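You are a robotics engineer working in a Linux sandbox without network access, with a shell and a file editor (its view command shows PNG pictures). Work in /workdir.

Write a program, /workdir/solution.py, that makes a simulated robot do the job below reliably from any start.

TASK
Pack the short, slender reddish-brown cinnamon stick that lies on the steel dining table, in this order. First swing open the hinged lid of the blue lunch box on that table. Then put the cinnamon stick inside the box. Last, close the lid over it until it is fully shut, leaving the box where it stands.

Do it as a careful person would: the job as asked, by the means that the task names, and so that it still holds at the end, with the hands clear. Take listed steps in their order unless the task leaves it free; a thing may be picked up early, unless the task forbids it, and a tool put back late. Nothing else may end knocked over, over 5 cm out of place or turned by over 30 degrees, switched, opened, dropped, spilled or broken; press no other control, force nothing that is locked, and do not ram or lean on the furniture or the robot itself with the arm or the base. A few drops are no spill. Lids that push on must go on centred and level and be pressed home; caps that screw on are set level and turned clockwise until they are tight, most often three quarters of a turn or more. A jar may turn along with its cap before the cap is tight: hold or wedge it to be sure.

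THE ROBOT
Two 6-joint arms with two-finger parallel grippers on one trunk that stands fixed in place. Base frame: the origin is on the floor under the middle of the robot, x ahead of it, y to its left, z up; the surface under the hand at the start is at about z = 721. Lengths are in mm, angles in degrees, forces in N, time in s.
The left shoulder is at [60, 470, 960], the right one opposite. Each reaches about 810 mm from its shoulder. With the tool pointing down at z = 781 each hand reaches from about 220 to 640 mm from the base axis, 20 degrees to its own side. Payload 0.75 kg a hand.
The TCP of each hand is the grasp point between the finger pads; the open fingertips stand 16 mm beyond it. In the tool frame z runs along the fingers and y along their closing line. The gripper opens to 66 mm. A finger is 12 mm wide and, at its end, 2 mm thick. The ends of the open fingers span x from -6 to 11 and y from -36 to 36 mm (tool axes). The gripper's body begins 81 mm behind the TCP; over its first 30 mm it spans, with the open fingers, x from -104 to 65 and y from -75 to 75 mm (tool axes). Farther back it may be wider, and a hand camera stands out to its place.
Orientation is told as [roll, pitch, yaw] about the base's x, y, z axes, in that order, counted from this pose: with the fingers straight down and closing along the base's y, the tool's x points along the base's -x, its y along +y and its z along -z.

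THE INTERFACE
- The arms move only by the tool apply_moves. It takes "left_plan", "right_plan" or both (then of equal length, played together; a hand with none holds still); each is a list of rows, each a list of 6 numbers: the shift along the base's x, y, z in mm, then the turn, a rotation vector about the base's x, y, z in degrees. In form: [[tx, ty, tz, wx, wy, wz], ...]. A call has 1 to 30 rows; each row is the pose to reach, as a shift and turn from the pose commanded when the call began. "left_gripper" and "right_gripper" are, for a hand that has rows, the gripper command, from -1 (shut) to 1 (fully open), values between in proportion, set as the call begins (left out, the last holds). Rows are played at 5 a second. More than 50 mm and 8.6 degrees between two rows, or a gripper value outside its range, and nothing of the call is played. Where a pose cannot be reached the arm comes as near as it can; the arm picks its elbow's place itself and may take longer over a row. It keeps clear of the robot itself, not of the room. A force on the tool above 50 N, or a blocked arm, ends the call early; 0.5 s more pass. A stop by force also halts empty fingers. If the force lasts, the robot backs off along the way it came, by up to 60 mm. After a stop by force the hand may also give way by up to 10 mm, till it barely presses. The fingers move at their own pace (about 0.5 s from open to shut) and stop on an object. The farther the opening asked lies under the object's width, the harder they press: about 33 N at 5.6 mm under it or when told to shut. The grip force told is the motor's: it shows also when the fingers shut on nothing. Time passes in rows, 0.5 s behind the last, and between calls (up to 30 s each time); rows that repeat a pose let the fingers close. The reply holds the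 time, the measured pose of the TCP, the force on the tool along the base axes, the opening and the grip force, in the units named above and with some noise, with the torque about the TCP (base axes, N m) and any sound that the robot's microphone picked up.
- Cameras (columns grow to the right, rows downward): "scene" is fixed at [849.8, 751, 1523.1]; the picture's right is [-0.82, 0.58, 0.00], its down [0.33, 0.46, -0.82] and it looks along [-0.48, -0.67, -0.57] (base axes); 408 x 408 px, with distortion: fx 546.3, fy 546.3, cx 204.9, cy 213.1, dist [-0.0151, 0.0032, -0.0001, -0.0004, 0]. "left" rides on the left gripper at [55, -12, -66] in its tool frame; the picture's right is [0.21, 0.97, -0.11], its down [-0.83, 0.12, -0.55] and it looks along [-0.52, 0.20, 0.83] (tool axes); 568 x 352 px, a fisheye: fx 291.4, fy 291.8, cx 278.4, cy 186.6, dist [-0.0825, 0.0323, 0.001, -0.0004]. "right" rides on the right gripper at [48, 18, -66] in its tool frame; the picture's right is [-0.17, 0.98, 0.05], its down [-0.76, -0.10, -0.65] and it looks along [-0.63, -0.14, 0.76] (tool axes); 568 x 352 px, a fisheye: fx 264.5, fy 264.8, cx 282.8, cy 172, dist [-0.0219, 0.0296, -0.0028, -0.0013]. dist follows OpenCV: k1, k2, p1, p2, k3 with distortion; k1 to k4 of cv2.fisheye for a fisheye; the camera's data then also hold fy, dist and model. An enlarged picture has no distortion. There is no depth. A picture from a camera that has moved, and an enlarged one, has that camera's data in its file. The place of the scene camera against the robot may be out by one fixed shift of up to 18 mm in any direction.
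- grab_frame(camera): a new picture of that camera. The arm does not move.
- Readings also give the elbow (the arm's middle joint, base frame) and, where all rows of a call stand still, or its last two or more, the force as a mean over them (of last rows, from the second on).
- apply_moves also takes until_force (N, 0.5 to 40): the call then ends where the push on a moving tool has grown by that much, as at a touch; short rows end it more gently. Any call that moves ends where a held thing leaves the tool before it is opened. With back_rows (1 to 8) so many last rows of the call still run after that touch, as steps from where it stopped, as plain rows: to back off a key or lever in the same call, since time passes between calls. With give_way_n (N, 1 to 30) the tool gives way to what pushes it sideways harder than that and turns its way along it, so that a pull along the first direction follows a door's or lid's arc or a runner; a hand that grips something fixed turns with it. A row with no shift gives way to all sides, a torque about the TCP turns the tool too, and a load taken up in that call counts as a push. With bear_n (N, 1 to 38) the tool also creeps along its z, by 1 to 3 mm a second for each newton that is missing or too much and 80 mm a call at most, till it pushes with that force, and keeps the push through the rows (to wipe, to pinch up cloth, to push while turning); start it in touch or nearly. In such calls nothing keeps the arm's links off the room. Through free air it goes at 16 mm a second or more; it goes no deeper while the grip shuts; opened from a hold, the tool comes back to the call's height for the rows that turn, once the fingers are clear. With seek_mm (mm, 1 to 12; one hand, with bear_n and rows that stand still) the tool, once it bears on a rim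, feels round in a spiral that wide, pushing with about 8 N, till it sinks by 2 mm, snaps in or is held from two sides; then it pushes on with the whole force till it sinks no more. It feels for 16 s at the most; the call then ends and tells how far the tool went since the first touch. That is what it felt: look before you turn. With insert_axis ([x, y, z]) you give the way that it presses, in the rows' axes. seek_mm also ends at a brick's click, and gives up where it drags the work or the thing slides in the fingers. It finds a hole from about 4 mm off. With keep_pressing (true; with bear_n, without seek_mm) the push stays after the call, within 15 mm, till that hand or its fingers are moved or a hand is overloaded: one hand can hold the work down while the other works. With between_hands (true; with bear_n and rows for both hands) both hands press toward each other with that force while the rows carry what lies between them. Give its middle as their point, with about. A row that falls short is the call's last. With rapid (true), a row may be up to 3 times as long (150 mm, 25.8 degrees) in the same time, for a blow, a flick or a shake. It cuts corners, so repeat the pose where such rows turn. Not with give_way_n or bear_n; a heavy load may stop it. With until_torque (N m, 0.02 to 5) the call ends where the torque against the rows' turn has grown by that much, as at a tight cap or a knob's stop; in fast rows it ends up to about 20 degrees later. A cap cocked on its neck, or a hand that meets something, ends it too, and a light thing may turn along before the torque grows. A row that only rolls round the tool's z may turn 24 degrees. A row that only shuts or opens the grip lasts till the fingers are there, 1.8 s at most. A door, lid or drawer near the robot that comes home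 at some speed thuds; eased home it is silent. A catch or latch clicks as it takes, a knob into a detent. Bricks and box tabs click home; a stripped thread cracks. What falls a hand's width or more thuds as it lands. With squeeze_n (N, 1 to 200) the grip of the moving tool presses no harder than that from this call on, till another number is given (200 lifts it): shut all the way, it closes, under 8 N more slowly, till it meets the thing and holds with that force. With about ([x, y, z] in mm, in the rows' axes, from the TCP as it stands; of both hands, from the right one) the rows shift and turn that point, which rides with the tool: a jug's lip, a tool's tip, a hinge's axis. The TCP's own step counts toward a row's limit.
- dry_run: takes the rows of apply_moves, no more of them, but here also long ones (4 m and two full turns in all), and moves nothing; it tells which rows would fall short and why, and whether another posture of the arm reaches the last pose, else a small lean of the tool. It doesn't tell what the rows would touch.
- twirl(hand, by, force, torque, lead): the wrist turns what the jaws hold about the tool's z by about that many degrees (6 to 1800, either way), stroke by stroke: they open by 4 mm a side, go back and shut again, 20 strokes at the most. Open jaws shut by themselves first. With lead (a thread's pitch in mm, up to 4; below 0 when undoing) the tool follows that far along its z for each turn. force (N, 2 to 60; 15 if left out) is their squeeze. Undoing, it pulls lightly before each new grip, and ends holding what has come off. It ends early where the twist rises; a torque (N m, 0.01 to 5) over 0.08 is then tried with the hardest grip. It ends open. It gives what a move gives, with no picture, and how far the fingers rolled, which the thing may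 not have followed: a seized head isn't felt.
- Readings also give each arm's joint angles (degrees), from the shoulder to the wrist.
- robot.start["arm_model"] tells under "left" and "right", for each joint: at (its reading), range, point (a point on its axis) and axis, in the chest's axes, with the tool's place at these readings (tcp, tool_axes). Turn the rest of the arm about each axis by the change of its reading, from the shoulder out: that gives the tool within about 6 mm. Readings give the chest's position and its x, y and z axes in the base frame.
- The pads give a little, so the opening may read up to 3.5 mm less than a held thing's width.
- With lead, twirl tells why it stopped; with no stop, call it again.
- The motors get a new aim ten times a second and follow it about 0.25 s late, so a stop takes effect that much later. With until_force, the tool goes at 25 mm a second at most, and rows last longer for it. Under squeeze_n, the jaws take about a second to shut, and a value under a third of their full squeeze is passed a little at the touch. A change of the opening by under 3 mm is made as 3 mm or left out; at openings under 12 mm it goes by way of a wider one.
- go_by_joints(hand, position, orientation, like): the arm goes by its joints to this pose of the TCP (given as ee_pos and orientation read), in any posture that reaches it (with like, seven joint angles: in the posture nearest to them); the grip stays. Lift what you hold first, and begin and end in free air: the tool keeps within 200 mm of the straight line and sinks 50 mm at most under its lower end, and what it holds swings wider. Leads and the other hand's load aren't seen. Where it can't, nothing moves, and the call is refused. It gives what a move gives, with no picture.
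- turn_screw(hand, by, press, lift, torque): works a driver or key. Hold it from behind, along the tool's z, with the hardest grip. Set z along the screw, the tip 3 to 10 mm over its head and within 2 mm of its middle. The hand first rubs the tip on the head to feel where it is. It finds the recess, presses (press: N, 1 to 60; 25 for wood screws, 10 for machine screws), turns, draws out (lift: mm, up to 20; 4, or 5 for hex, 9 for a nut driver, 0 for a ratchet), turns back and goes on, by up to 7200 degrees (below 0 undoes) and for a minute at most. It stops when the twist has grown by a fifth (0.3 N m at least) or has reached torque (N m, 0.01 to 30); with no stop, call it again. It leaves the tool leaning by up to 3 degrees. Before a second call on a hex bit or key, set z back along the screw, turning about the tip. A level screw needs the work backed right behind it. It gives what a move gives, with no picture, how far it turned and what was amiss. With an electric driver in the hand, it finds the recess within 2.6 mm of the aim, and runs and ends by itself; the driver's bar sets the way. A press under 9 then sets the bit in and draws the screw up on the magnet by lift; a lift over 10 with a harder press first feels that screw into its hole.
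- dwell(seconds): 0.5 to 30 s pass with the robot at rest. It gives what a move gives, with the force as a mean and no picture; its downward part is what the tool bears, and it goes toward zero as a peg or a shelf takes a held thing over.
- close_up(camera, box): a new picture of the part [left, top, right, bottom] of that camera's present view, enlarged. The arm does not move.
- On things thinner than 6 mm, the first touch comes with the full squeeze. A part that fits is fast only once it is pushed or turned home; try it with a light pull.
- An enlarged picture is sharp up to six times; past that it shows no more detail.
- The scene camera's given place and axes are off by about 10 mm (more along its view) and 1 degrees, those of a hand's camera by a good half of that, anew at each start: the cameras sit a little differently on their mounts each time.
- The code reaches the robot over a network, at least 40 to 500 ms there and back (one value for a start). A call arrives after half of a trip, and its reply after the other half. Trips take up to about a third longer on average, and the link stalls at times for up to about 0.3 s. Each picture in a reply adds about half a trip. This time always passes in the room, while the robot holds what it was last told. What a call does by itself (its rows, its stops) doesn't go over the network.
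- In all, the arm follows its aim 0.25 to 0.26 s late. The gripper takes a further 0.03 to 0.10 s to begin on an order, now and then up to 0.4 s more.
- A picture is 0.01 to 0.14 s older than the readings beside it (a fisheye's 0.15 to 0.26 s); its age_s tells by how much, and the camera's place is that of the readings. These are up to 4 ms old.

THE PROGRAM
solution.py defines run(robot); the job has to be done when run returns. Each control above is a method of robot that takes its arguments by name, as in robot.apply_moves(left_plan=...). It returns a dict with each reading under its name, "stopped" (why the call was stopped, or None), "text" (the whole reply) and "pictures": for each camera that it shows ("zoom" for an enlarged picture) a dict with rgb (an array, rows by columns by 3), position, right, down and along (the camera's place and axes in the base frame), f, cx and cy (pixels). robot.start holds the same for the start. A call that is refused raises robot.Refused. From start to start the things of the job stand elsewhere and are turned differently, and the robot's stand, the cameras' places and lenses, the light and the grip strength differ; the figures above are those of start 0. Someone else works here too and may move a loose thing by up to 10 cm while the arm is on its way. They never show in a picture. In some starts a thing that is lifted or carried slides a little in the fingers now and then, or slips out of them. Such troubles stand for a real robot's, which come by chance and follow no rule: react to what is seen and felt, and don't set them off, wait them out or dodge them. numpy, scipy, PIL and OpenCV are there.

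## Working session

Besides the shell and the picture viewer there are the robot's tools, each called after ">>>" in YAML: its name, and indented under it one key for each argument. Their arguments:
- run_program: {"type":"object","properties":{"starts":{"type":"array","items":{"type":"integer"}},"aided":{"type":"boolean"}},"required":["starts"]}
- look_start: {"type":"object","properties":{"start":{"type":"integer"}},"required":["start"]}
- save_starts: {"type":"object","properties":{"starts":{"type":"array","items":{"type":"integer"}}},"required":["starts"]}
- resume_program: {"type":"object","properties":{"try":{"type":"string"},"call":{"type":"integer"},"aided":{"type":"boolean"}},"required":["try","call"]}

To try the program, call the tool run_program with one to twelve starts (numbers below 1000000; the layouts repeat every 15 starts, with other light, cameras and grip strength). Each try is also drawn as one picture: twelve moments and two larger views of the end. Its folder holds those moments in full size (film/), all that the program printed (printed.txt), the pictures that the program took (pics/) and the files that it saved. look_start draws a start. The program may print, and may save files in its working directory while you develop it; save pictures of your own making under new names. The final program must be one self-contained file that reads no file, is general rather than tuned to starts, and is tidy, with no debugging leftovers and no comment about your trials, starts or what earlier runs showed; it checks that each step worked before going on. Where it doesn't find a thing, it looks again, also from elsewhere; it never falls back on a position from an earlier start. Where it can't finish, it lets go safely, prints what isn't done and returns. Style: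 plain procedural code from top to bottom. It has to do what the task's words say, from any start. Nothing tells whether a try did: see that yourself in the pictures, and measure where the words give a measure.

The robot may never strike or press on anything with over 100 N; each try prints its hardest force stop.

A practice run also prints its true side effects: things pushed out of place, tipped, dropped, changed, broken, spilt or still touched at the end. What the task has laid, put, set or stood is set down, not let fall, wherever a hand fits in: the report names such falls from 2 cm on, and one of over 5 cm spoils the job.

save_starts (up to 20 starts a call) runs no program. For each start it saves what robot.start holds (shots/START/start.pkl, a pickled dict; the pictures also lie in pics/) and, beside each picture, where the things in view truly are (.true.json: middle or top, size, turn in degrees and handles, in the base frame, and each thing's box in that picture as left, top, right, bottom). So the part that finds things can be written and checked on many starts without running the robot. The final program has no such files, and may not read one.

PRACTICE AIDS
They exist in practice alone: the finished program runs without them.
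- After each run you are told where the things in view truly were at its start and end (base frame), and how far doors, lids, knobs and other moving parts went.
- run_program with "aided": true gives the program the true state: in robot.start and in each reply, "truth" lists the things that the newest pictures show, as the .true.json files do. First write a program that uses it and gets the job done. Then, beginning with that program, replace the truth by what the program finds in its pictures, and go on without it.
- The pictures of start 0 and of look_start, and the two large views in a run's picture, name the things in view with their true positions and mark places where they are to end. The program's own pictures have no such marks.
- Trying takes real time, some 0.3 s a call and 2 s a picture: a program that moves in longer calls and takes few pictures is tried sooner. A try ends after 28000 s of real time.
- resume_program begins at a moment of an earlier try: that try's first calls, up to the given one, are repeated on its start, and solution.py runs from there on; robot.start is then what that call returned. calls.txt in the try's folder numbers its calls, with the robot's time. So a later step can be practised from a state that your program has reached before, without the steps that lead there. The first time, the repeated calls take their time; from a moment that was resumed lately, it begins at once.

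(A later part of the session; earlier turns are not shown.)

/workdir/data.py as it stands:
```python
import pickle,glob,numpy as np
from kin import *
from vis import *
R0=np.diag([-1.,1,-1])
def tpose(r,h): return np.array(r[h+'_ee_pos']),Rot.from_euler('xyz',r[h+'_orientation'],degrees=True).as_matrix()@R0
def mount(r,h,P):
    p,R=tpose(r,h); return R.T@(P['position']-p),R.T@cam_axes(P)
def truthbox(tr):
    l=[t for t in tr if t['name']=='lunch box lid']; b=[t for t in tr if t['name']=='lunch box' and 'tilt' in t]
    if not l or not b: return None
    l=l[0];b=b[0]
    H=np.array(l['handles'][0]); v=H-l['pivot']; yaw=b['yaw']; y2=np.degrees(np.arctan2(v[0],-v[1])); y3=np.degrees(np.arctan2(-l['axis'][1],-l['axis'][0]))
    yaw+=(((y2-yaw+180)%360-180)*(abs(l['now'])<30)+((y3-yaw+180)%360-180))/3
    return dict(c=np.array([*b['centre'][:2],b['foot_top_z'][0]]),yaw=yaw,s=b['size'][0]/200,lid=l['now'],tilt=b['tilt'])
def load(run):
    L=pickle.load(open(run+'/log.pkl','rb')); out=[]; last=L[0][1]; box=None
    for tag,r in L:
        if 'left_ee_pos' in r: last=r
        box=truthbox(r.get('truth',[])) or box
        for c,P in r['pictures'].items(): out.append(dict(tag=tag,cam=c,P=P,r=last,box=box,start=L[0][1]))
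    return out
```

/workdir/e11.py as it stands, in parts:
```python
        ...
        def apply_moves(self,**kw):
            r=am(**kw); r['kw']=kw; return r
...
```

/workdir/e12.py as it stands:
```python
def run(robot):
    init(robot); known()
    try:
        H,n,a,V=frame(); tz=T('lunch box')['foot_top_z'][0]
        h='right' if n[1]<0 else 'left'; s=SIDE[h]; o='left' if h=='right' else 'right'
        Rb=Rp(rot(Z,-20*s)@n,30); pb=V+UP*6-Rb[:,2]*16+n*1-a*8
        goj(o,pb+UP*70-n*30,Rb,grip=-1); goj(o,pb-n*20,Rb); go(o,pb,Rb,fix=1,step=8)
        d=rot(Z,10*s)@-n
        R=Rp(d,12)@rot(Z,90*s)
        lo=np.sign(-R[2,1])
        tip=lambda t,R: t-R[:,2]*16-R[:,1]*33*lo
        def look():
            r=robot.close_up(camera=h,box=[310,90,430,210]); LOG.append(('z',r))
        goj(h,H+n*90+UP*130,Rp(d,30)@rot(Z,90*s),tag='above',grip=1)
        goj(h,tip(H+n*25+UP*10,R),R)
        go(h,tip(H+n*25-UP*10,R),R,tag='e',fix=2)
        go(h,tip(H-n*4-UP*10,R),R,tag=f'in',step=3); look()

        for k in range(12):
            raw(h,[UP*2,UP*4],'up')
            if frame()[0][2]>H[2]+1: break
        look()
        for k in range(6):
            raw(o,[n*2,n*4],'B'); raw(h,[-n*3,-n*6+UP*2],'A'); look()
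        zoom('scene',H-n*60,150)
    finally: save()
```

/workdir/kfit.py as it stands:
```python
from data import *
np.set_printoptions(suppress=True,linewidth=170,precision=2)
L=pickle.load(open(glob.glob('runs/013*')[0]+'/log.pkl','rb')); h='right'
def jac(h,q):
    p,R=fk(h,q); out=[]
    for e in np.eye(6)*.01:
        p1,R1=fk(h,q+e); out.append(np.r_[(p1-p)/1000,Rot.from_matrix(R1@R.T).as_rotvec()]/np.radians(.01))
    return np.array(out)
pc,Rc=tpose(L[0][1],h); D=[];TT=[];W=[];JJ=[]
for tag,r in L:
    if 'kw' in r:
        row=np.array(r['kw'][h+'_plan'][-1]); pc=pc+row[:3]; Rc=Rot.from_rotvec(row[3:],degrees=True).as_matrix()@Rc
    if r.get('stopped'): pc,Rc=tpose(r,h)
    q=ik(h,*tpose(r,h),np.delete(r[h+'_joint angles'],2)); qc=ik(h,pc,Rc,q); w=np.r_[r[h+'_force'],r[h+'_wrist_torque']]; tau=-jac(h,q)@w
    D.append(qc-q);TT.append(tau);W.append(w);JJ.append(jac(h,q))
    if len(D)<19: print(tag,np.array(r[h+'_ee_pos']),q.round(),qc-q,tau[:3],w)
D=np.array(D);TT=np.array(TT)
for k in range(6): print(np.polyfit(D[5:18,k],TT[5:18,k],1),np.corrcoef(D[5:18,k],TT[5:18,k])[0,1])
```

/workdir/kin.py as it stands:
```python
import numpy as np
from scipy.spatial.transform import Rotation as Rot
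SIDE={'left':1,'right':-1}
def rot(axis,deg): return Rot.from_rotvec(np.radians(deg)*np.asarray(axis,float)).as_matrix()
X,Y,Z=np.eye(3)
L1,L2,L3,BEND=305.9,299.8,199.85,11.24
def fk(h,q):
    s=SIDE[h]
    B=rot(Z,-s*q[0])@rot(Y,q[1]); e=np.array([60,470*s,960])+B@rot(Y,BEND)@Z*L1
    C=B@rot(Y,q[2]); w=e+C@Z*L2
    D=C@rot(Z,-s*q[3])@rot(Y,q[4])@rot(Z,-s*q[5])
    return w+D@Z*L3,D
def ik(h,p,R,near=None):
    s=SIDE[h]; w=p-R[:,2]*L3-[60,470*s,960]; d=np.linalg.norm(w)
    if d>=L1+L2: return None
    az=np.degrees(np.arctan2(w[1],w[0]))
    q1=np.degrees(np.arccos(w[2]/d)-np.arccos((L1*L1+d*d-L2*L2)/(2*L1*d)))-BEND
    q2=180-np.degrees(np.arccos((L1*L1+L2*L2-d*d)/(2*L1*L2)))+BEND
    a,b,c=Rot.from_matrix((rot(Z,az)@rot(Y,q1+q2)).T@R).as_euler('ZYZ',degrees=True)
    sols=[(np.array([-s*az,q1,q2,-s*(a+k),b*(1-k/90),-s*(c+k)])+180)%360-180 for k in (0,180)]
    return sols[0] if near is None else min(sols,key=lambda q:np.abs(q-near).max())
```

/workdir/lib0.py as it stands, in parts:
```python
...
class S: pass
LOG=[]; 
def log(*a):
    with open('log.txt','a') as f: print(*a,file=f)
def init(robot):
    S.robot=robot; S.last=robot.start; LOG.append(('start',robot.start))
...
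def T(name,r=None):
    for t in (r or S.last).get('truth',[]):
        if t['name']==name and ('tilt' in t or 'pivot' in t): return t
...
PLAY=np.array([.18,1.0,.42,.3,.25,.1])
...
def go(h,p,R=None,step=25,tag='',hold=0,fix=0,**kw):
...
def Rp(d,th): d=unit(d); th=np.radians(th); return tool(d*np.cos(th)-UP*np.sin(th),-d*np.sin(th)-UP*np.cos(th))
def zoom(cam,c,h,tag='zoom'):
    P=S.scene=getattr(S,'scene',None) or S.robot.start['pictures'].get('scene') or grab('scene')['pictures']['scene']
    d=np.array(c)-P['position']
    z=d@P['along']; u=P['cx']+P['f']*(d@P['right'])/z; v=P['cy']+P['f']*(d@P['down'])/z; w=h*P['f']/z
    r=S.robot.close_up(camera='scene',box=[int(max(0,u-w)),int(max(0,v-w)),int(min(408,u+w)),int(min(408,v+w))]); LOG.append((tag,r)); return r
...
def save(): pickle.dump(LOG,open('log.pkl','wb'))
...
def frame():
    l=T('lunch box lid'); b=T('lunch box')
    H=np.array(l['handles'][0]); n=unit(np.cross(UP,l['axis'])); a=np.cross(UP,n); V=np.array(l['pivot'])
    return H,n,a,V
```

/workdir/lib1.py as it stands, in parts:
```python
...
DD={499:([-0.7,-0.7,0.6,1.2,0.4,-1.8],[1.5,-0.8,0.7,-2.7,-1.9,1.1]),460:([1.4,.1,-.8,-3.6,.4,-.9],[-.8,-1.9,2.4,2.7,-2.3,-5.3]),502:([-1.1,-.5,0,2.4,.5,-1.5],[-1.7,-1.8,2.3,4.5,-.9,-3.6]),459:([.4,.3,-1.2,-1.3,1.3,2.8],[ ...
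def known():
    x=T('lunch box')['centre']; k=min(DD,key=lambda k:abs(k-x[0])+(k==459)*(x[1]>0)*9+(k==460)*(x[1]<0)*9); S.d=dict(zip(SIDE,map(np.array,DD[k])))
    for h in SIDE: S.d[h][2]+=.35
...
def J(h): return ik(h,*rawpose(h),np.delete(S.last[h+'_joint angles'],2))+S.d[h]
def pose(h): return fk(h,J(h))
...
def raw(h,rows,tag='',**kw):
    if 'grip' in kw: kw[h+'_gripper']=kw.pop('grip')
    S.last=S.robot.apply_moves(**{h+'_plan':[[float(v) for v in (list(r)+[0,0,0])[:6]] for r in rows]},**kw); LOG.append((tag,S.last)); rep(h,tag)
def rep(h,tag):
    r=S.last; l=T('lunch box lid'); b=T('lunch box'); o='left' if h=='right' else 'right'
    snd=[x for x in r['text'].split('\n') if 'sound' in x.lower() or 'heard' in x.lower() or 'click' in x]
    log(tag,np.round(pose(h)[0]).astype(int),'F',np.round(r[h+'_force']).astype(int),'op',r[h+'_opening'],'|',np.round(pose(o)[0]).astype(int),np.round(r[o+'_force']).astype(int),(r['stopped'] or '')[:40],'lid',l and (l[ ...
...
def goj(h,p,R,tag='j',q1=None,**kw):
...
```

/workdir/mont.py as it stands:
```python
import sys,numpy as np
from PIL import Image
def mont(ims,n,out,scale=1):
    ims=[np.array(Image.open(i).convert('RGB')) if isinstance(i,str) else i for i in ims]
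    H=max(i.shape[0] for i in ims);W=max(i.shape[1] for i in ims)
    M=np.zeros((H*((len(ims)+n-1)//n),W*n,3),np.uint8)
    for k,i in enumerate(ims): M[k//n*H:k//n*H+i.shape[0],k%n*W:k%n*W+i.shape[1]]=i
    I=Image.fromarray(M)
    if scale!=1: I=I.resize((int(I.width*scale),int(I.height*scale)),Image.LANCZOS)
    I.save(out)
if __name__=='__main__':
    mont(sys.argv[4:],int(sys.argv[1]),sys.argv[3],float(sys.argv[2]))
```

>>> run_program:
  starts: [11]
  aided: true

```text
start 11: the program ran to its end; ended at 51 s after 40 calls; force stops 1, the hardest at 50 N; side effects: none; picture: runs/023_start11/film.png
truly, at the start (base frame, mm): lunch box lid middle [499.0, -25.0, 785.0], turned to -0.0 degrees (shut 0.0, open 105.0); cinnamon quill middle [331.0, 141.0, 725.0], turned 64.0 degrees; chopstick middle [478.0, 206.0, 722.0], turned -5.0 degrees; chopstick middle [474.0, 241.0, 722.0], turned 3.0 degrees; used rice bowl middle [433.0, 347.0, 746.0], turned -72.0 degrees; lunch box middle [499.0, -23.0, 740.0], turned 0.0 degrees; table drawer middle [408.0, 102.0, 622.0], slid to 0.0 (shut 0.0, open 255.0)
truly, at the end (base frame, mm): lunch box lid middle [522.0, -12.0, 785.0], turned to -0.0 degrees (shut 0.0, open 105.0); cinnamon quill middle [331.0, 141.0, 725.0], turned 64.0 degrees; lunch box middle [522.0, -9.0, 740.0], turned 8.0 degrees; chopstick middle [478.0, 206.0, 722.0], turned -5.0 degrees; table drawer middle [408.0, 102.0, 622.0], slid to 0.0 (shut 0.0, open 255.0); chopstick middle [474.0, 241.0, 722.0], turned 3.0 degrees; used rice bowl middle [433.0, 347.0, 746.0], turned -72.0 degrees
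truly, parts that move: lunch box lid turns from 0 (shut) to 105 (open) degrees: -0 at the start, -0 to -0 on the way, -0 at the end; table drawer slides from 0 (shut) to 255 (open) mm: 0 at the start, 0 to 0 on the way, 0 at the end
```

```bash
cd /workdir && grep -A40 '^in' runs/023*/log.txt | cut -c1-220;  python3 mont.py 5 0.55 pics/a.png $(ls runs/023*/pics/*zoom.png)
```

```text
in [448 -98 803] F [-11  -9   8] op 65.8 | [442  60 779] [-3  4  1]  lid (-0.0, 768.0) ([501, -21, 740], 0.0, 0)
    err [ 2.5 -1.4 -1. ] [-0.2 -0.2 -0.4] [ 27.  49. 105. 120.  64. 112.]
B [447  59 782] F [-6 12  2] op 0.0 | [449 -98 803] [-10 -11   9]  lid (-0.0, 768.0) ([501, -21, 740], 0.0, 0)
A [454 -97 804] F [ -6 -16   8] op 66.1 | [448  60 781] [-3 12  2]  lid (-0.0, 768.0) ([505, -20, 740], 2.0, 0)
B [452  59 783] F [-5 20  6] op 0.0 | [454 -97 804] [ -7 -17   8]  lid (-0.0, 768.0) ([505, -20, 740], 2.0, 0)
A [457 -97 803] F [-11 -22  14] op 65.5 | [452  59 782] [-6 22  4]  lid (-0.0, 768.0) ([508, -19, 740], 2.0, 0)
d0 [457 -97 803] F [-13 -25  17] op 65.1 | [452  60 782] [-7 21  6]  lid (-0.0, 768.0) ([508, -19, 740], 2.0, 0)
d1 [458 -96 803] F [-13 -25  19] op 64.8 | [453  60 782] [-6 22  5]  lid (-0.0, 768.0) ([509, -18, 740], 2.0, 0)
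d2 [460 -96 803] F [-13 -24  20] op 64.8 | [453  61 782] [-5 22  6]  lid (-0.0, 768.0) ([510, -17, 740], 3.0, 0)
d3 [460 -96 802] F [-13 -25  22] op 64.4 | [453  61 782] [-6 22  6]  lid (-0.0, 768.0) ([511, -17, 740], 3.0, 0)
d4 [461 -96 802] F [-13 -25  22] op 64.0 | [454  61 782] [-4 23  5]  lid (-0.0, 768.0) ([511, -16, 740], 3.0, 0)
d5 [463 -95 802] F [-13 -26  24] op 63.7 | [454  62 782] [-6 24  5]  lid (-0.0, 768.0) ([513, -15, 740], 3.0, 0)
d6 [464 -95 802] F [-13 -26  26] op 63.7 | [454  62 782] [-5 23  6]  lid (-0.0, 768.0) ([514, -15, 740], 4.0, 0)
d7 [465 -95 801] F [-13 -27  28] op 63.3 | [455  62 782] [-4 24  6]  lid (-0.0, 768.0) ([515, -14, 740], 4.0, 0)
d8 [466 -95 800] F [-11 -25  27] op 63.3 | [455  62 782] [-7 23  6]  lid (-0.0, 768.0) ([515, -14, 740], 4.0, 0)
d9 [467 -95 799] F [-14 -26  30] op 63.0 | [455  63 782] [-6 24  6]  lid (-0.0, 768.0) ([516, -13, 740], 5.0, 0)
d10 [469 -95 799] F [-14 -28  32] op 63.0 | [455  63 782] [-6 25  6]  lid (-0.0, 768.0) ([517, -12, 740], 5.0, 0)
d11 [470 -95 799] F [-14 -28  34] op 62.6 | [455  63 782] [-6 24  6]  lid (-0.0, 768.0) ([518, -12, 740], 6.0, 0)
d12 [472 -94 799] F [-14 -28  34] op 62.6 | [455  63 782] [-6 25  6]  lid (-0.0, 768.0) ([519, -11, 740], 6.0, 0)
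d13 [473 -94 799] F [-14 -30  36] op 62.3 | [455  63 782] [-6 25  6]  lid (-0.0, 768.0) ([519, -11, 740], 6.0, 0)
d14 [475 -94 799] F [-13 -27  38] op 62.3 | [455  63 782] [-4 25  7]  lid (-0.0, 768.0) ([521, -10, 740], 7.0, 0)
d15 [477 -94 799] F [ 3 -1 -3] op 65.1 | [456  64 781] [-2  2  0] stopped in row 2 (right hand): the force lid (0.0, 769.0) ([522, -9, 740], 8.0, 0)
```

View /workdir/pics/a.png

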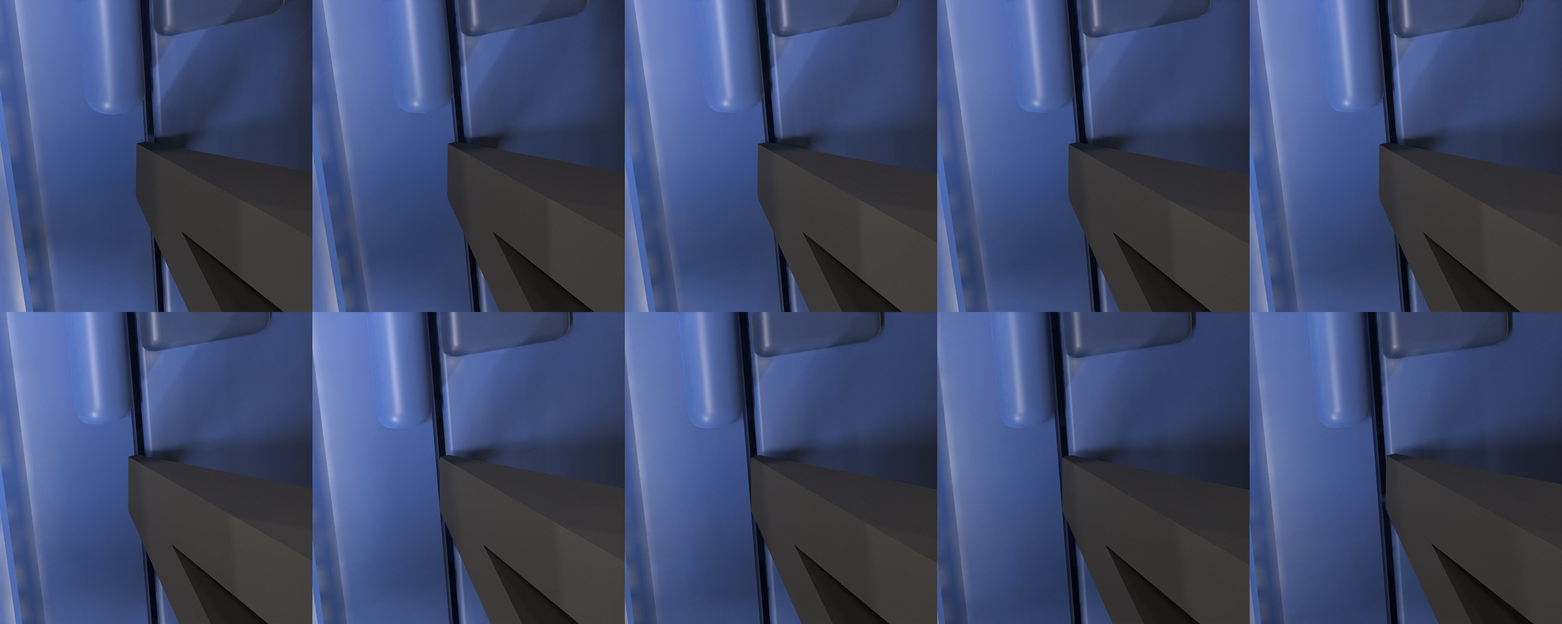

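```bash
cd /workdir && tail -16 runs/023*/calls.txt | tr '\n' ';'; cat > e16.py <<'EOF'
def run(robot):
    init(robot); S.d=dict(zip(SIDE,map(np.array,DD[499])))
    try:
        h,o='right','left'; n=-Y; a=X
        def look():
            r=robot.close_up(camera=h,box=[310,90,430,210]); LOG.append(('z',r))
        look()
        for k in range(12):
            raw(h,[UP*2-n*.75-a*.3,UP*4-n*1.5-a*.6],f'u{k}')
            if k>2: look()
    finally: save()
EOF
cat kin.py lib0.py lib1.py e16.py > solution.py
```

```text
25 38.6 s close_up;26 39.8 s apply_moves;27 40.8 s apply_moves;28 41.0 s close_up;29 42.1 s apply_moves;30 43.1 s apply_moves;31 43.3 s close_up;32 44.4 s apply_moves;33 45.5 s apply_moves;34 45.6 s close_up;35 46.7 s apply_moves;36 47.8 s apply_moves;37 47.9 s close_up;38 49.0 s apply_moves;39 50.3 s apply_moves;40 50.4 s close_up;
```

>>> resume_program:
  try: "023_start11"
  call: 30
  aided: true

```text
start 11: the program ran to its end; ended at 58 s after 22 calls; force stops 0; side effects: lunch box is still touched; lunch box lid is still touched; picture: runs/024_start11/film.png
truly, at the start (base frame, mm): lunch box lid middle [499.0, -25.0, 785.0], turned to -0.0 degrees (shut 0.0, open 105.0); cinnamon quill middle [331.0, 141.0, 725.0], turned 64.0 degrees; chopstick middle [478.0, 206.0, 722.0], turned -5.0 degrees; chopstick middle [474.0, 241.0, 722.0], turned 3.0 degrees; used rice bowl middle [433.0, 347.0, 746.0], turned -72.0 degrees; lunch box middle [499.0, -23.0, 740.0], turned 0.0 degrees; table drawer middle [408.0, 102.0, 622.0], slid to 0.0 (shut 0.0, open 255.0)
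truly, at the end (base frame, mm): lunch box lid middle [513.0, -18.0, 785.0], turned to -0.0 degrees (shut 0.0, open 105.0); cinnamon quill middle [331.0, 141.0, 725.0], turned 64.0 degrees; lunch box middle [512.0, -16.0, 740.0], turned 2.0 degrees; chopstick middle [478.0, 206.0, 722.0], turned -5.0 degrees; table drawer middle [408.0, 102.0, 622.0], slid to 0.0 (shut 0.0, open 255.0); chopstick middle [474.0, 241.0, 722.0], turned 3.0 degrees; used rice bowl middle [433.0, 347.0, 746.0], turned -72.0 degrees
truly, parts that move: lunch box lid turns from 0 (shut) to 105 (open) degrees: -0 at the start, -0 to -0 on the way, -0 at the end; table drawer slides from 0 (shut) to 255 (open) mm: 0 at the start, 0 to 0 on the way, 0 at the end
```

```bash
cd /workdir && cat runs/024*/log.txt | cut -c1-220;  python3 mont.py 5 0.55 pics/a.png $(ls runs/024*/pics/*zoom.png | tail -10)
```

```text
u0 [469 -94 801] F [-10 -26  23] op 63.3 | [457  61 784] [-5 24  5]  lid (-0.0, 768.0) ([516, -13, 740], 5.0, 0)
u1 [469 -94 801] F [  1 -22  16] op 63.3 | [457  61 784] [-5 23  5]  lid (-0.0, 768.0) ([516, -13, 740], 5.0, 0)
u2 [470 -94 801] F [  6 -21  10] op 63.7 | [457  61 784] [-5 24  6]  lid (-0.0, 768.0) ([517, -13, 740], 5.0, 0)
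u3 [470 -94 802] F [ 13 -17   6] op 64.0 | [457  61 784] [-6 23  6]  lid (-0.0, 768.0) ([517, -13, 740], 5.0, 0)
u4 [470 -93 802] F [ 12 -17   4] op 64.4 | [457  61 784] [-5 23  6]  lid (-0.0, 768.0) ([517, -13, 740], 5.0, 0)
u5 [470 -93 802] F [ 14 -17   1] op 64.8 | [457  61 784] [-6 23  6]  lid (-0.0, 768.0) ([517, -13, 740], 5.0, 0)
u6 [469 -93 803] F [ 15 -17  -1] op 65.1 | [457  61 784] [-6 22  6]  lid (-0.0, 768.0) ([516, -13, 740], 5.0, 0)
u7 [468 -93 803] F [ 13 -18  -2] op 65.5 | [457  61 784] [-5 23  6]  lid (-0.0, 768.0) ([515, -14, 740], 4.0, 0)
u8 [467 -93 803] F [ 14 -18  -4] op 65.5 | [457  61 784] [-4 23  5]  lid (-0.0, 768.0) ([515, -14, 740], 4.0, 0)
u9 [466 -93 803] F [ 15 -18  -6] op 65.8 | [457  61 784] [-5 23  5]  lid (-0.0, 768.0) ([514, -15, 740], 3.0, 0)
u10 [464 -93 803] F [ 15 -19  -9] op 66.1 | [457  61 784] [-4 23  5]  lid (-0.0, 768.0) ([513, -15, 740], 3.0, 0)
u11 [463 -92 804] F [ 15 -19 -12] op 66.1 | [457  61 784] [-6 24  6]  lid (-0.0, 768.0) ([512, -16, 740], 2.0, 0)
```

View /workdir/pics/a.png

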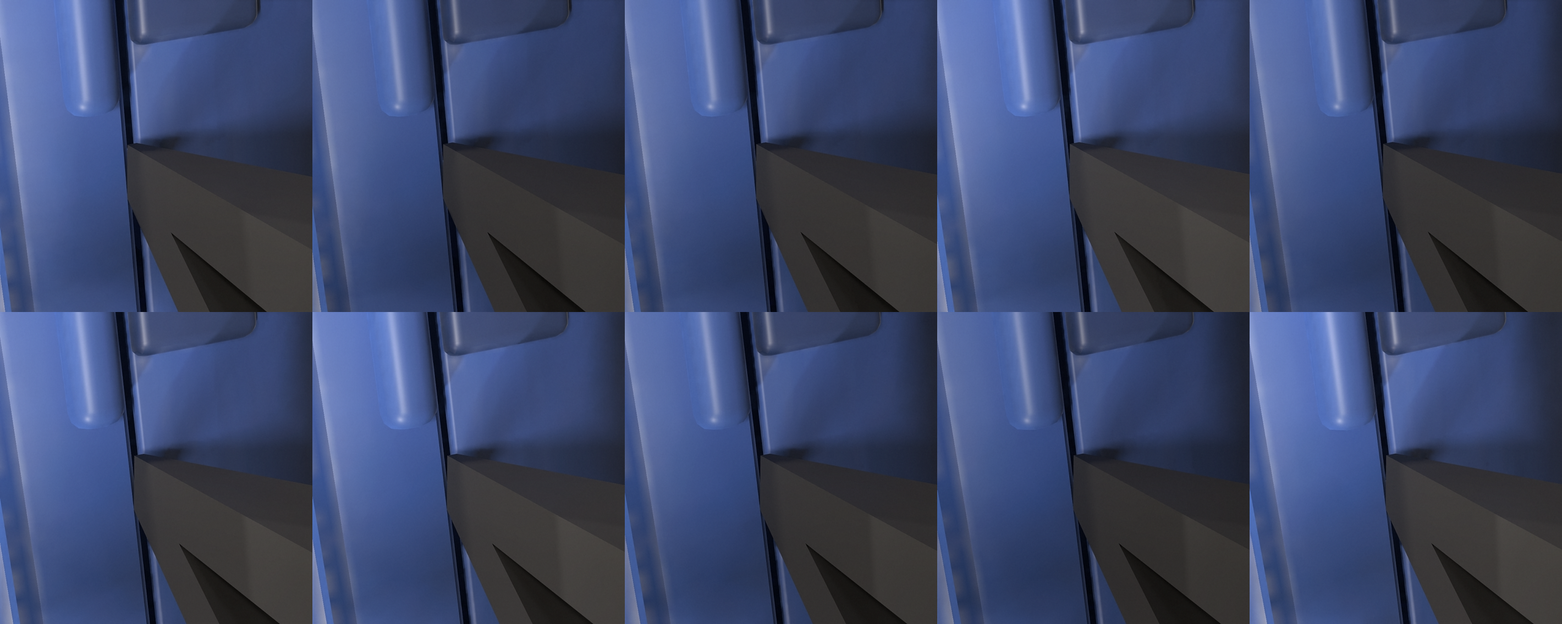

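```bash
cd /workdir && cat > e17.py <<'EOF'
def run(robot):
    init(robot); known()
    try:
        H,n,a,V=frame(); tz=T('lunch box')['foot_top_z'][0]
        h='right' if n[1]<0 else 'left'; s=SIDE[h]; o='left' if h=='right' else 'right'
        H=H-a*56; H[2]=tz+42.5+3.5
        Rb=Rp(rot(Z,-20*s)@n,30); pb=V+UP*8-Rb[:,2]*16+n*1-a*55
        goj(o,pb+UP*70-n*30,Rb,grip=-1); goj(o,pb-n*20,Rb); go(o,pb,Rb,fix=1,step=8)
        at=lambda r:rot(n,r)@Rp(-n,38)
        tip=lambda t,R: t-R@[-1,0,16]
        def look():
            r=robot.close_up(camera=h,box=[200,80,380,260]); LOG.append(('z',r))
        R=at(-20)
        goj(h,H+n*70+UP*100,R,tag='above',grip=-.15)
        goj(h,tip(H+n*25+UP*20,R),R)
        go(h,tip(H+n*20,R),R,tag='e',fix=2)
        go(h,tip(H-n*6,R),R,tag=f'in',step=3); look()
        raw(o,[n*4,n*8-a*5],'B'); raw(h,[-n*5,-n*10-a*8],'A'); raw(o,[n*4,n*6-a*4],'B'); look()
        for r in (-12,-4,4,12,20,28,36):
            R1=at(r); v=np.r_[tip(H,R1)-tip(H,R),Rot.from_matrix(R1@R.T).as_rotvec(degrees=True)]; R=R1
            raw(h,[v/3,v*2/3,v],f'r{r}'); look()
    finally: save()
EOF
cat kin.py lib0.py lib1.py e17.py > solution.py
```

```text
(no output)
```

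>>> run_program:
  starts: [11]
  aided: true

```text
start 11: the program ran to its end; ended at 37 s after 29 calls; force stops 0; side effects: lunch box is still touched; lunch box lid is still touched; picture: runs/025_start11/film.png
truly, at the start (base frame, mm): lunch box lid middle [499.0, -25.0, 785.0], turned to -0.0 degrees (shut 0.0, open 105.0); cinnamon quill middle [331.0, 141.0, 725.0], turned 64.0 degrees; chopstick middle [478.0, 206.0, 722.0], turned -5.0 degrees; chopstick middle [474.0, 241.0, 722.0], turned 3.0 degrees; used rice bowl middle [433.0, 347.0, 746.0], turned -72.0 degrees; lunch box middle [499.0, -23.0, 740.0], turned 0.0 degrees; table drawer middle [408.0, 102.0, 622.0], slid to 0.0 (shut 0.0, open 255.0)
truly, at the end (base frame, mm): lunch box lid middle [498.0, -26.0, 785.0], turned to -0.0 degrees (shut 0.0, open 105.0); cinnamon quill middle [331.0, 141.0, 725.0], turned 64.0 degrees; lunch box middle [498.0, -24.0, 740.0], turned 3.0 degrees; table drawer middle [408.0, 102.0, 622.0], slid to 0.0 (shut 0.0, open 255.0); chopstick middle [478.0, 206.0, 722.0], turned -5.0 degrees; chopstick middle [474.0, 241.0, 722.0], turned 3.0 degrees; used rice bowl middle [433.0, 347.0, 746.0], turned -72.0 degrees
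truly, parts that move: lunch box lid turns from 0 (shut) to 105 (open) degrees: -0 at the start, -0 to -0 on the way, -0 at the end; table drawer slides from 0 (shut) to 255 (open) mm: 0 at the start, 0 to 0 on the way, 0 at the end
```

```bash
cd /workdir && grep -A40 '^in' runs/025*/log.txt | cut -c1-220;  python3 mont.py 5 0.55 pics/a.png $(ls runs/025*/pics/*zoom.png)
```

```text
in [ 449 -103  773] F [-8 -8  7] op 28.0 | [439  60 777] [-1  4 -4]  lid (-0.0, 768.0) ([500, -22, 740], 1.0, 0)
    err [ 3.3 -2.3 -0.4] [-0.1  0.2 -0.3] [  26.   51.   85.   70.   58. -101.]
B [443  58 779] F [ 1 10 -4] op 0.0 | [ 451 -104  773] [-11 -12   7]  lid (-0.0, 768.0) ([502, -23, 740], 1.0, 0)
A [ 453 -103  771] F [  8 -11   4] op 28.0 | [444  59 778] [ 1 11 -3]  lid (-0.0, 768.0) ([505, -24, 740], -1.0, 0)
B [447  59 779] F [ 2 15 -3] op 0.0 | [ 452 -102  771] [  7 -11   4]  lid (-0.0, 768.0) ([505, -24, 740], -2.0, 0)
r-12 [ 450 -103  769] F [ 13 -10   1] op 28.3 | [446  59 779] [ 2 15 -2]  lid (-0.0, 768.0) ([505, -25, 740], -2.0, 0)
r-4 [ 442 -104  756] F [14 -7 -9] op 28.0 | [444  56 778] [ 1 12 -3]  lid (-0.0, 768.0) ([505, -26, 740], -1.0, 0)
r4 [ 438 -105  750] F [ 16  -4 -14] op 28.0 | [442  55 778] [ 1 11 -3]  lid (-0.0, 768.0) ([499, -26, 740], 0.0, 0)
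r12 [ 437 -105  750] F [ 15  -6 -14] op 28.0 | [442  55 778] [ 0 10 -3]  lid (-0.0, 768.0) ([498, -25, 740], 2.0, 0)
r20 [ 435 -106  749] F [ 14  -4 -15] op 28.0 | [442  55 778] [ 1 11 -3]  lid (-0.0, 768.0) ([498, -24, 740], 2.0, 0)
r28 [ 437 -106  750] F [ 15  -5 -16] op 28.0 | [442  55 778] [ 1 12 -4]  lid (-0.0, 768.0) ([498, -24, 740], 2.0, 0)
r36 [ 438 -106  751] F [ 13  -7 -15] op 28.0 | [442  55 778] [ 0 12 -4]  lid (-0.0, 768.0) ([498, -24, 740], 3.0, 0)
```

View /workdir/pics/a.png

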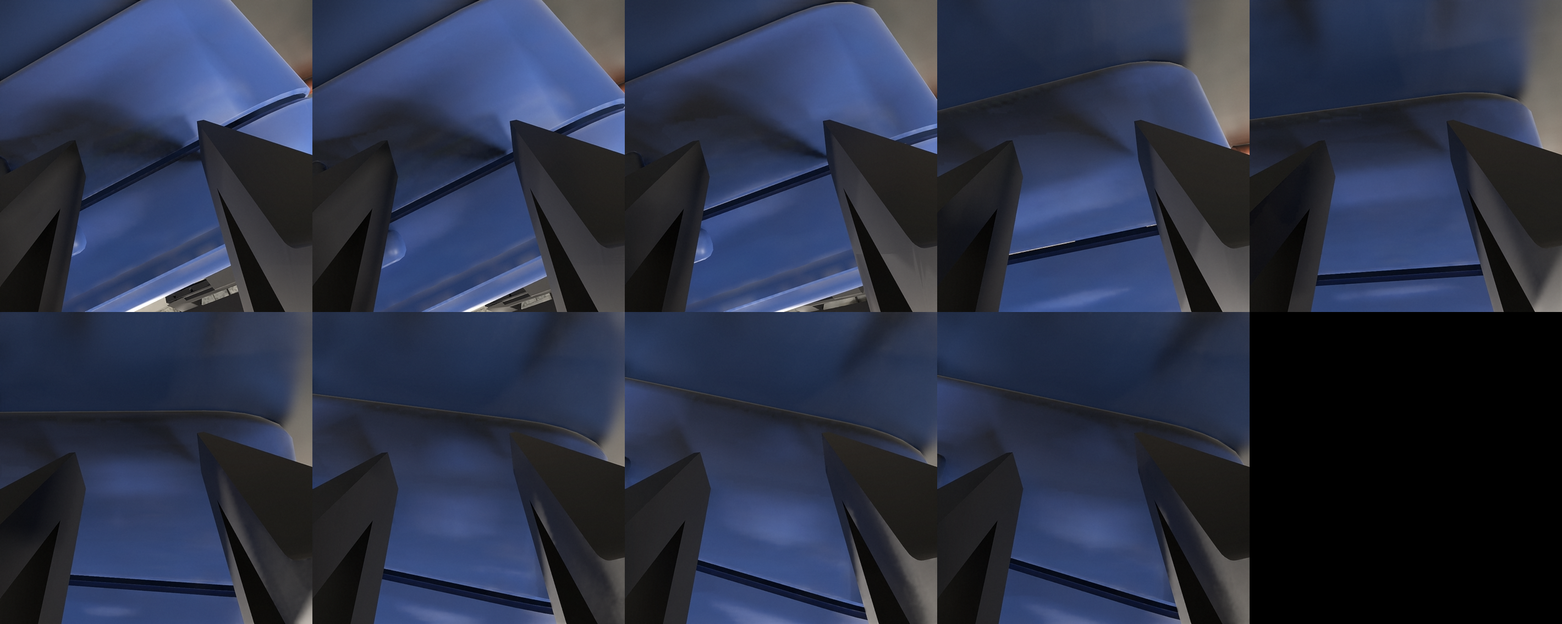

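```bash
cd /workdir && cat >> kfit.py <<'EOF'
W=np.array(W); idx=[i for i in range(5,len(D)) if not L[i][1].get('stopped')]
ep=np.cumsum([bool(r.get('stopped')) for _,r in L])
for sel in ([i for i in idx if ep[i]==1],idx):
    A=np.concatenate([np.c_[-np.linalg.inv(JJ[i])*D[i],-np.linalg.inv(JJ[i])][:3] for i in sel]); y=W[sel,:3].ravel()
    x=np.linalg.solve(A.T@A+np.diag([1e-3]*6+[3]*6),A.T@y); print(len(sel),x,np.std(A@x-y))
    P=np.array([-np.linalg.inv(JJ[i])@(D[i]*x[:6]+x[6:]) for i in sel]); print(np.c_[P,W[sel]][:13].round(1))
EOF
python3 kfit.py | tail -28
```

```text
14 [ 2.61  2.68  4.26 -0.29  1.   -0.64  0.45  0.49  0.3   0.35 -1.32  0.03] 3.049418530991677
[[ -5.4  -5.7  14.1  -0.4   0.    0.   -1.6  -2.6  12.5  -0.3   0.4  -0. ]
 [-31.6 -20.3  19.2   2.4  -5.2  -0.1 -26.3 -16.6  21.7   0.2  -0.2   0. ]
 [  2.4   0.6  12.5  -2.    1.4  -0.3   4.1   2.5  16.1  -0.4   0.6   0.1]
 [ 16.    5.    7.6  -2.    3.4  -0.2  20.4   8.1   5.8  -0.3   0.3   0.1]
 [-15.5 -13.3  13.9   1.8  -2.7  -0.1 -10.9  -9.6  12.4   0.1  -0.3   0. ]
 [-13.2 -18.3  17.6   2.1  -0.9  -0.  -19.2 -23.3  19.5   0.2  -0.2  -0.1]
 [  8.6   5.4  12.1  -2.4   3.5   0.5   5.3   2.6  14.2  -0.4   0.4   0. ]
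 [ 12.4  15.6   8.1  -4.    3.4   0.6  12.3  15.6   6.4  -0.2   0.2   0.1]
 [ -8.   -7.5  13.2   0.4  -0.9   0.  -10.1  -9.4  10.1   0.2  -0.2   0. ]
 [ -8.2  -8.3  12.8   0.7  -1.    0.2 -11.   -9.7  12.2   0.2  -0.3  -0.1]
 [ -6.9  -5.5  13.   -0.3  -0.8  -0.2  -2.9  -4.1  11.6   0.   -0.    0.1]
 [  4.3   2.5  -3.9  -1.7   1.4  -0.1   0.5   0.5  -8.6   0.3  -0.3  -0. ]
 [ 10.5   7.9 -14.    1.4  -0.9   0.7   8.6   6.4 -12.5   0.2  -0.3   0.1]]
40 [ 1.75  2.63  4.22 -0.49  0.56  0.52  0.34  0.76  0.62 -0.18 -1.09  0.06] 2.5150710810697516
[[ -5.6  -5.7  13.5   0.5   0.1   0.1  -1.6  -2.6  12.5  -0.3   0.4  -0. ]
 [-30.8 -21.4  18.4   3.5  -5.1  -0.1 -26.3 -16.6  21.7   0.2  -0.2   0. ]
 [  2.8  -0.5  11.8  -0.2   2.    0.4   4.1   2.5  16.1  -0.4   0.6   0.1]
 [ 16.3   5.9   8.1  -0.9   4.4   0.4  20.4   8.1   5.8  -0.3   0.3   0.1]
 [-14.7 -12.6  14.2   2.3  -2.1   0.  -10.9  -9.6  12.4   0.1  -0.3   0. ]
 [-14.9 -17.2  16.5   3.1  -1.2  -0.  -19.2 -23.3  19.5   0.2  -0.2  -0.1]
 [  7.1   6.   11.2  -2.    2.9  -0.2   5.3   2.6  14.2  -0.4   0.4   0. ]
 [ 12.9  15.5   8.2  -3.9   3.3  -0.1  12.3  15.6   6.4  -0.2   0.2   0.1]
 [ -7.8  -6.9  13.2   1.1  -0.5   0.  -10.1  -9.4  10.1   0.2  -0.2   0. ]
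 [ -8.3  -6.9  13.    0.7  -0.9  -0.2 -11.   -9.7  12.2   0.2  -0.3  -0.1]
 [ -5.9  -6.1  12.9   1.1   0.    0.3  -2.9  -4.1  11.6   0.   -0.    0.1]
 [  4.9   2.3  -3.5  -0.8   2.    0.2   0.5   0.5  -8.6   0.3  -0.3  -0. ]
 [ 10.1   9.9 -12.9   0.6  -1.1  -0.4   8.6   6.4 -12.5   0.2  -0.3   0.1]]
```

```bash
cd /workdir && cat >> kfit.py <<'EOF'
print('----')
for w in (0.01,.03,.1,.3,1,3):
  for sel in ([i for i in idx if ep[i]==1],idx):
    G=[(np.linalg.solve(J.T@J+np.diag([0,0,0,1,1,1])*w*w,J.T)) for J in JJ]
    A=np.concatenate([np.c_[-G[i]*D[i],-G[i]][:3] for i in sel]); y=W[sel,:3].ravel()
    x=np.linalg.solve(A.T@A+np.diag([1e-3]*6+[3]*6),A.T@y)
    P=np.array([-G[i]@(D[i]*x[:6]+x[6:]) for i in sel]);print(w,len(sel),x,np.std(A@x-y).round(2),np.std(P[:,3:]-W[sel,3:]).round(2))
print([x for x in L[8][1]['text'].split('\n') if 'right' in x])
EOF
python3 kfit.py | tail -13
```

```text
0.01 14 [ 2.61  2.68  4.26 -0.29  1.   -0.64  0.45  0.49  0.3   0.35 -1.32  0.03] 3.05 1.69
0.01 40 [ 1.75  2.63  4.22 -0.49  0.56  0.52  0.34  0.76  0.62 -0.18 -1.09  0.06] 2.51 1.13
0.03 14 [ 2.61  2.68  4.27 -0.29  1.   -0.64  0.46  0.48  0.3   0.35 -1.32  0.03] 3.05 1.69
0.03 40 [ 1.76  2.64  4.23 -0.49  0.56  0.52  0.34  0.76  0.62 -0.18 -1.09  0.06] 2.51 1.13
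0.1 14 [ 2.62  2.68  4.34 -0.35  1.04 -0.64  0.46  0.47  0.29  0.36 -1.34  0.02] 3.02 1.65
0.1 40 [ 1.81  2.64  4.26 -0.5   0.59  0.48  0.33  0.75  0.61 -0.19 -1.1   0.08] 2.5 1.1
0.3 14 [ 2.7   2.64  4.89 -0.74  1.42 -0.62  0.49  0.37  0.27  0.44 -1.42 -0.06] 2.9 1.42
0.3 40 [ 2.13  2.64  4.51 -0.67  0.82  0.13  0.3   0.66  0.56 -0.22 -1.14  0.22] 2.47 0.93
1 14 [ 1.61  2.33  6.75  2.78  2.89  2.5   0.21  1.2   0.66  0.26 -0.    0.16] 3.18 0.64
1 40 [ 1.68  2.56  5.01  1.89  3.31  2.64 -0.05  0.28  0.15  0.32 -0.67  0.57] 2.95 0.51
3 14 [ 2.14  2.22  7.62  1.73  2.59  3.75  0.46  1.63  0.18 -0.03  1.04  0.04] 3.54 0.24
3 40 [ 2.09  2.64  5.09  4.87  3.41 -5.44  0.06  0.64  0.3   0.5   0.37  0.1 ] 3.23 0.37
['right_ee_pos: [405.4, -196.4, 736.8]', 'right_orientation: [1.5, 1.0, 43.5]', 'right_force: [4.1, 2.5, 16.1]', 'right_wrist_torque: [-0.39, 0.55, 0.08]', 'right_opening: 0.0', 'right_finger_force: 0.0', 'right_joint angles: [37.7, 39.7, 0.0, 96.5, 2.0, 45.1, -7.3]', 'right_elbow: [248.0, -324.9, 1153.0]', "right joints allow a turn about the tool's z of: [180.0, -170.0]"]
```

```bash
cd /workdir && cat > lib2.py <<'EOF'
STIFF=np.array([2.6,4,4,1.3,1.5,.3])
def jac(h,q,at):
    p,R=fk(h,q); p=p+R@at
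    return np.array([(lambda a,B:a+B@at-p)(*fk(h,q+e)) for e in np.eye(6)*.01])/np.radians(.01)/1000
S.aim={}; S.load={h:np.zeros(6) for h in SIDE}
def drive(plans,tag='',**kw):
    for h,steps in plans.items():
        q=S.aim.get(h,J(h)); b=S.b[h]; d=S.d[h]; p0,Ra=fk(h,q+b+S.load[h]-d); rows=[]
        for p,R,F,at in steps:
            q1=ik(h,p,R,q); b=np.clip(b+10*(q1-q),-PLAY,PLAY); q=q1; S.load[h]=jac(h,q,at)@F/STIFF; p,R=fk(h,q+b+S.load[h]-d)
            rows.append([*map(float,p-p0),*map(float,Rot.from_matrix(R@Ra.T).as_rotvec(degrees=True))])
        kw[h+'_plan']=rows; S.aim[h]=q; S.b[h]=b
    S.last=S.robot.apply_moves(**kw); LOG.append((tag,S.last)); rep(h,tag); log('     dq',*[(J(h)-S.aim[h]).round(1) for h in S.aim],(pose(h)[0]-fk(h,S.aim[h])[0]).round(1))
EOF
python3 - <<'EOF'
s=open('/workdir/e12.py').read()
s=s[:s.index("        for k in range(6):")]+'''        pa,Ra=pose(h); pb,Rb=pose(o); ca=np.array([-1,32*lo,16]); cb=np.array([0,0,16]); t=pa+Ra@ca
        for f in (14,28):
            ks=np.linspace(f-14,f,6)[1:]
            drive({o:[(pb,Rb,(n-UP*.2)*k,cb) for k in ks],h:[(pa,Ra,(-n-UP*.1)*k,ca) for k in ks]},'squeeze')
        look()
        for r in (8,16,24,32,40,48):
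            Rs=[rot(n,k)@Ra for k in (r-6,r-4,r-2,r)]
            drive({h:[(t-R@ca,R,(-n-UP*.1)*f,ca) for R in Rs]},f'r{r}'); look()
        zoom('scene',H-n*60,150)
    finally: save()
'''
open('/workdir/e14.py','w').write(s)
EOF
cat kin.py lib0.py lib1.py lib2.py e14.py > solution.py
```

```text
(no output)
```

>>> run_program:
  starts: [11]
  aided: true

```text
start 11: the program ran to its end; ended at 49 s after 36 calls; force stops 0; side effects: lunch box was pushed out of place; lunch box is still touched; lunch box lid is still touched; picture: runs/026_start11/film.png
truly, at the start (base frame, mm): lunch box lid middle [499.0, -25.0, 785.0], turned to -0.0 degrees (shut 0.0, open 105.0); cinnamon quill middle [331.0, 141.0, 725.0], turned 64.0 degrees; chopstick middle [478.0, 206.0, 722.0], turned -5.0 degrees; chopstick middle [474.0, 241.0, 722.0], turned 3.0 degrees; used rice bowl middle [433.0, 347.0, 746.0], turned -72.0 degrees; lunch box middle [499.0, -23.0, 740.0], turned 0.0 degrees; table drawer middle [408.0, 102.0, 622.0], slid to 0.0 (shut 0.0, open 255.0)
truly, at the end (base frame, mm): lunch box lid middle [494.0, -38.0, 801.0], turned to 0.0 degrees (shut 0.0, open 105.0); cinnamon quill middle [331.0, 141.0, 725.0], turned 64.0 degrees; lunch box middle [499.0, -49.0, 758.0], turned 24.0 degrees; table drawer middle [408.0, 102.0, 622.0], slid to 0.0 (shut 0.0, open 255.0); chopstick middle [478.0, 206.0, 722.0], turned -5.0 degrees; chopstick middle [474.0, 241.0, 722.0], turned 3.0 degrees; used rice bowl middle [433.0, 347.0, 746.0], turned -72.0 degrees
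truly, parts that move: lunch box lid turns from 0 (shut) to 105 (open) degrees: -0 at the start, -0 to 0.1 on the way, 0 at the end; table drawer slides from 0 (shut) to 255 (open) mm: 0 at the start, 0 to 0 on the way, 0 at the end
```

```bash
cd /workdir && tail -n 17 runs/026*/log.txt | cut -c1-220;  python3 mont.py 5 0.55 pics/a.png $(ls runs/026*/pics/*zoom.png)
```

```text
up [497 -98 803] F [ 12   6 -14] op 66.1 | [486  60 775] [-6  5  0]  lid (0.0, 771.0) ([499, -24, 741], 0.0, 1)
squeeze [496 -98 803] F [ 10 -12 -11] op 66.1 | [487  58 777] [-5 19  6]  lid (0.0, 771.0) ([498, -24, 741], 0.0, 1)
     dq [-0.1  0.  -0.4 -0.8  0.2  0.5] [ 0.  -0.2  0.3 -0.1 -0.1 -0. ] [-0.9 -0.4  0. ]
squeeze [495 -99 803] F [  5 -27 -10] op 66.1 | [487  57 779] [-6 34  9]  lid (-0.0, 770.0) ([498, -25, 741], 0.0, 1)
     dq [-0.   0.  -0.5 -0.4  0.6  0.4] [-0.  -0.2  0.3 -0.4 -0.2 -0. ] [-1.4 -0.9 -0.6]
r8 [ 497 -101  815] F [ 20 -21 -14] op 66.1 | [487  55 781] [-5 31  6]  lid (0.0, 783.0) ([500, -29, 747], 4.0, 7)
     dq [ 0.1 -0.  -0.7 -0.4  0.9  0.5] [-0.7 -1.2 -0.  -0.6  0.3  1. ] [ 5.3 -3.2 11.8]
r16 [ 496 -105  817] F [ 16 -26  -2] op 66.1 | [481  49 781] [-6 28  7]  lid (0.1, 787.0) ([502, -34, 749], 8.0, 8)
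     dq [ 0.8  0.  -0.7 -0.7  1.   0.4] [-1.2 -1.6  0.1 -0.4  0.3  0.8] [ 9.4 -7.2 15.2]
r24 [ 498 -108  823] F [ 18 -26   1] op 66.1 | [473  43 780] [-10  26   7]  lid (-0.0, 797.0) ([502, -40, 753], 15.0, 13)
     dq [ 1.8 -0.  -0.6 -1.1  0.9  0.4] [-1.8 -2.3 -0.3 -0.9  0.2  0.7] [15.8 -9.9 23. ]
r32 [ 498 -109  831] F [ 18 -27   6] op 66.1 | [463  33 780] [-12  21   7]  lid (-0.0, 807.0) ([501, -47, 758], 22.0, 18)
     dq [ 3.   0.1 -0.7 -1.3  1.3  0.5] [-2.3 -3.3 -0.4 -1.3  0.3  0.8] [ 19.9 -11.4  32.8]
r40 [ 494 -110  828] F [ 18 -28   6] op 66.1 | [461  31 780] [-12  20   7]  lid (0.0, 807.0) ([500, -48, 758], 23.0, 18)
     dq [ 3.2  0.1 -0.7 -1.5  1.3  0.6] [-2.4 -3.5 -0.2 -1.6 -0.   1.1] [ 19.9 -12.2  32.3]
r48 [ 491 -110  824] F [  6 -33  10] op 66.1 | [460  31 780] [-13  19   6]  lid (0.0, 807.0) ([499, -49, 758], 24.0, 18)
     dq [ 3.3  0.1 -0.8 -1.6  1.3  0.7] [-2.4 -3.6 -0.  -1.5 -0.3  0.8] [ 19.9 -12.1  31.7]
```

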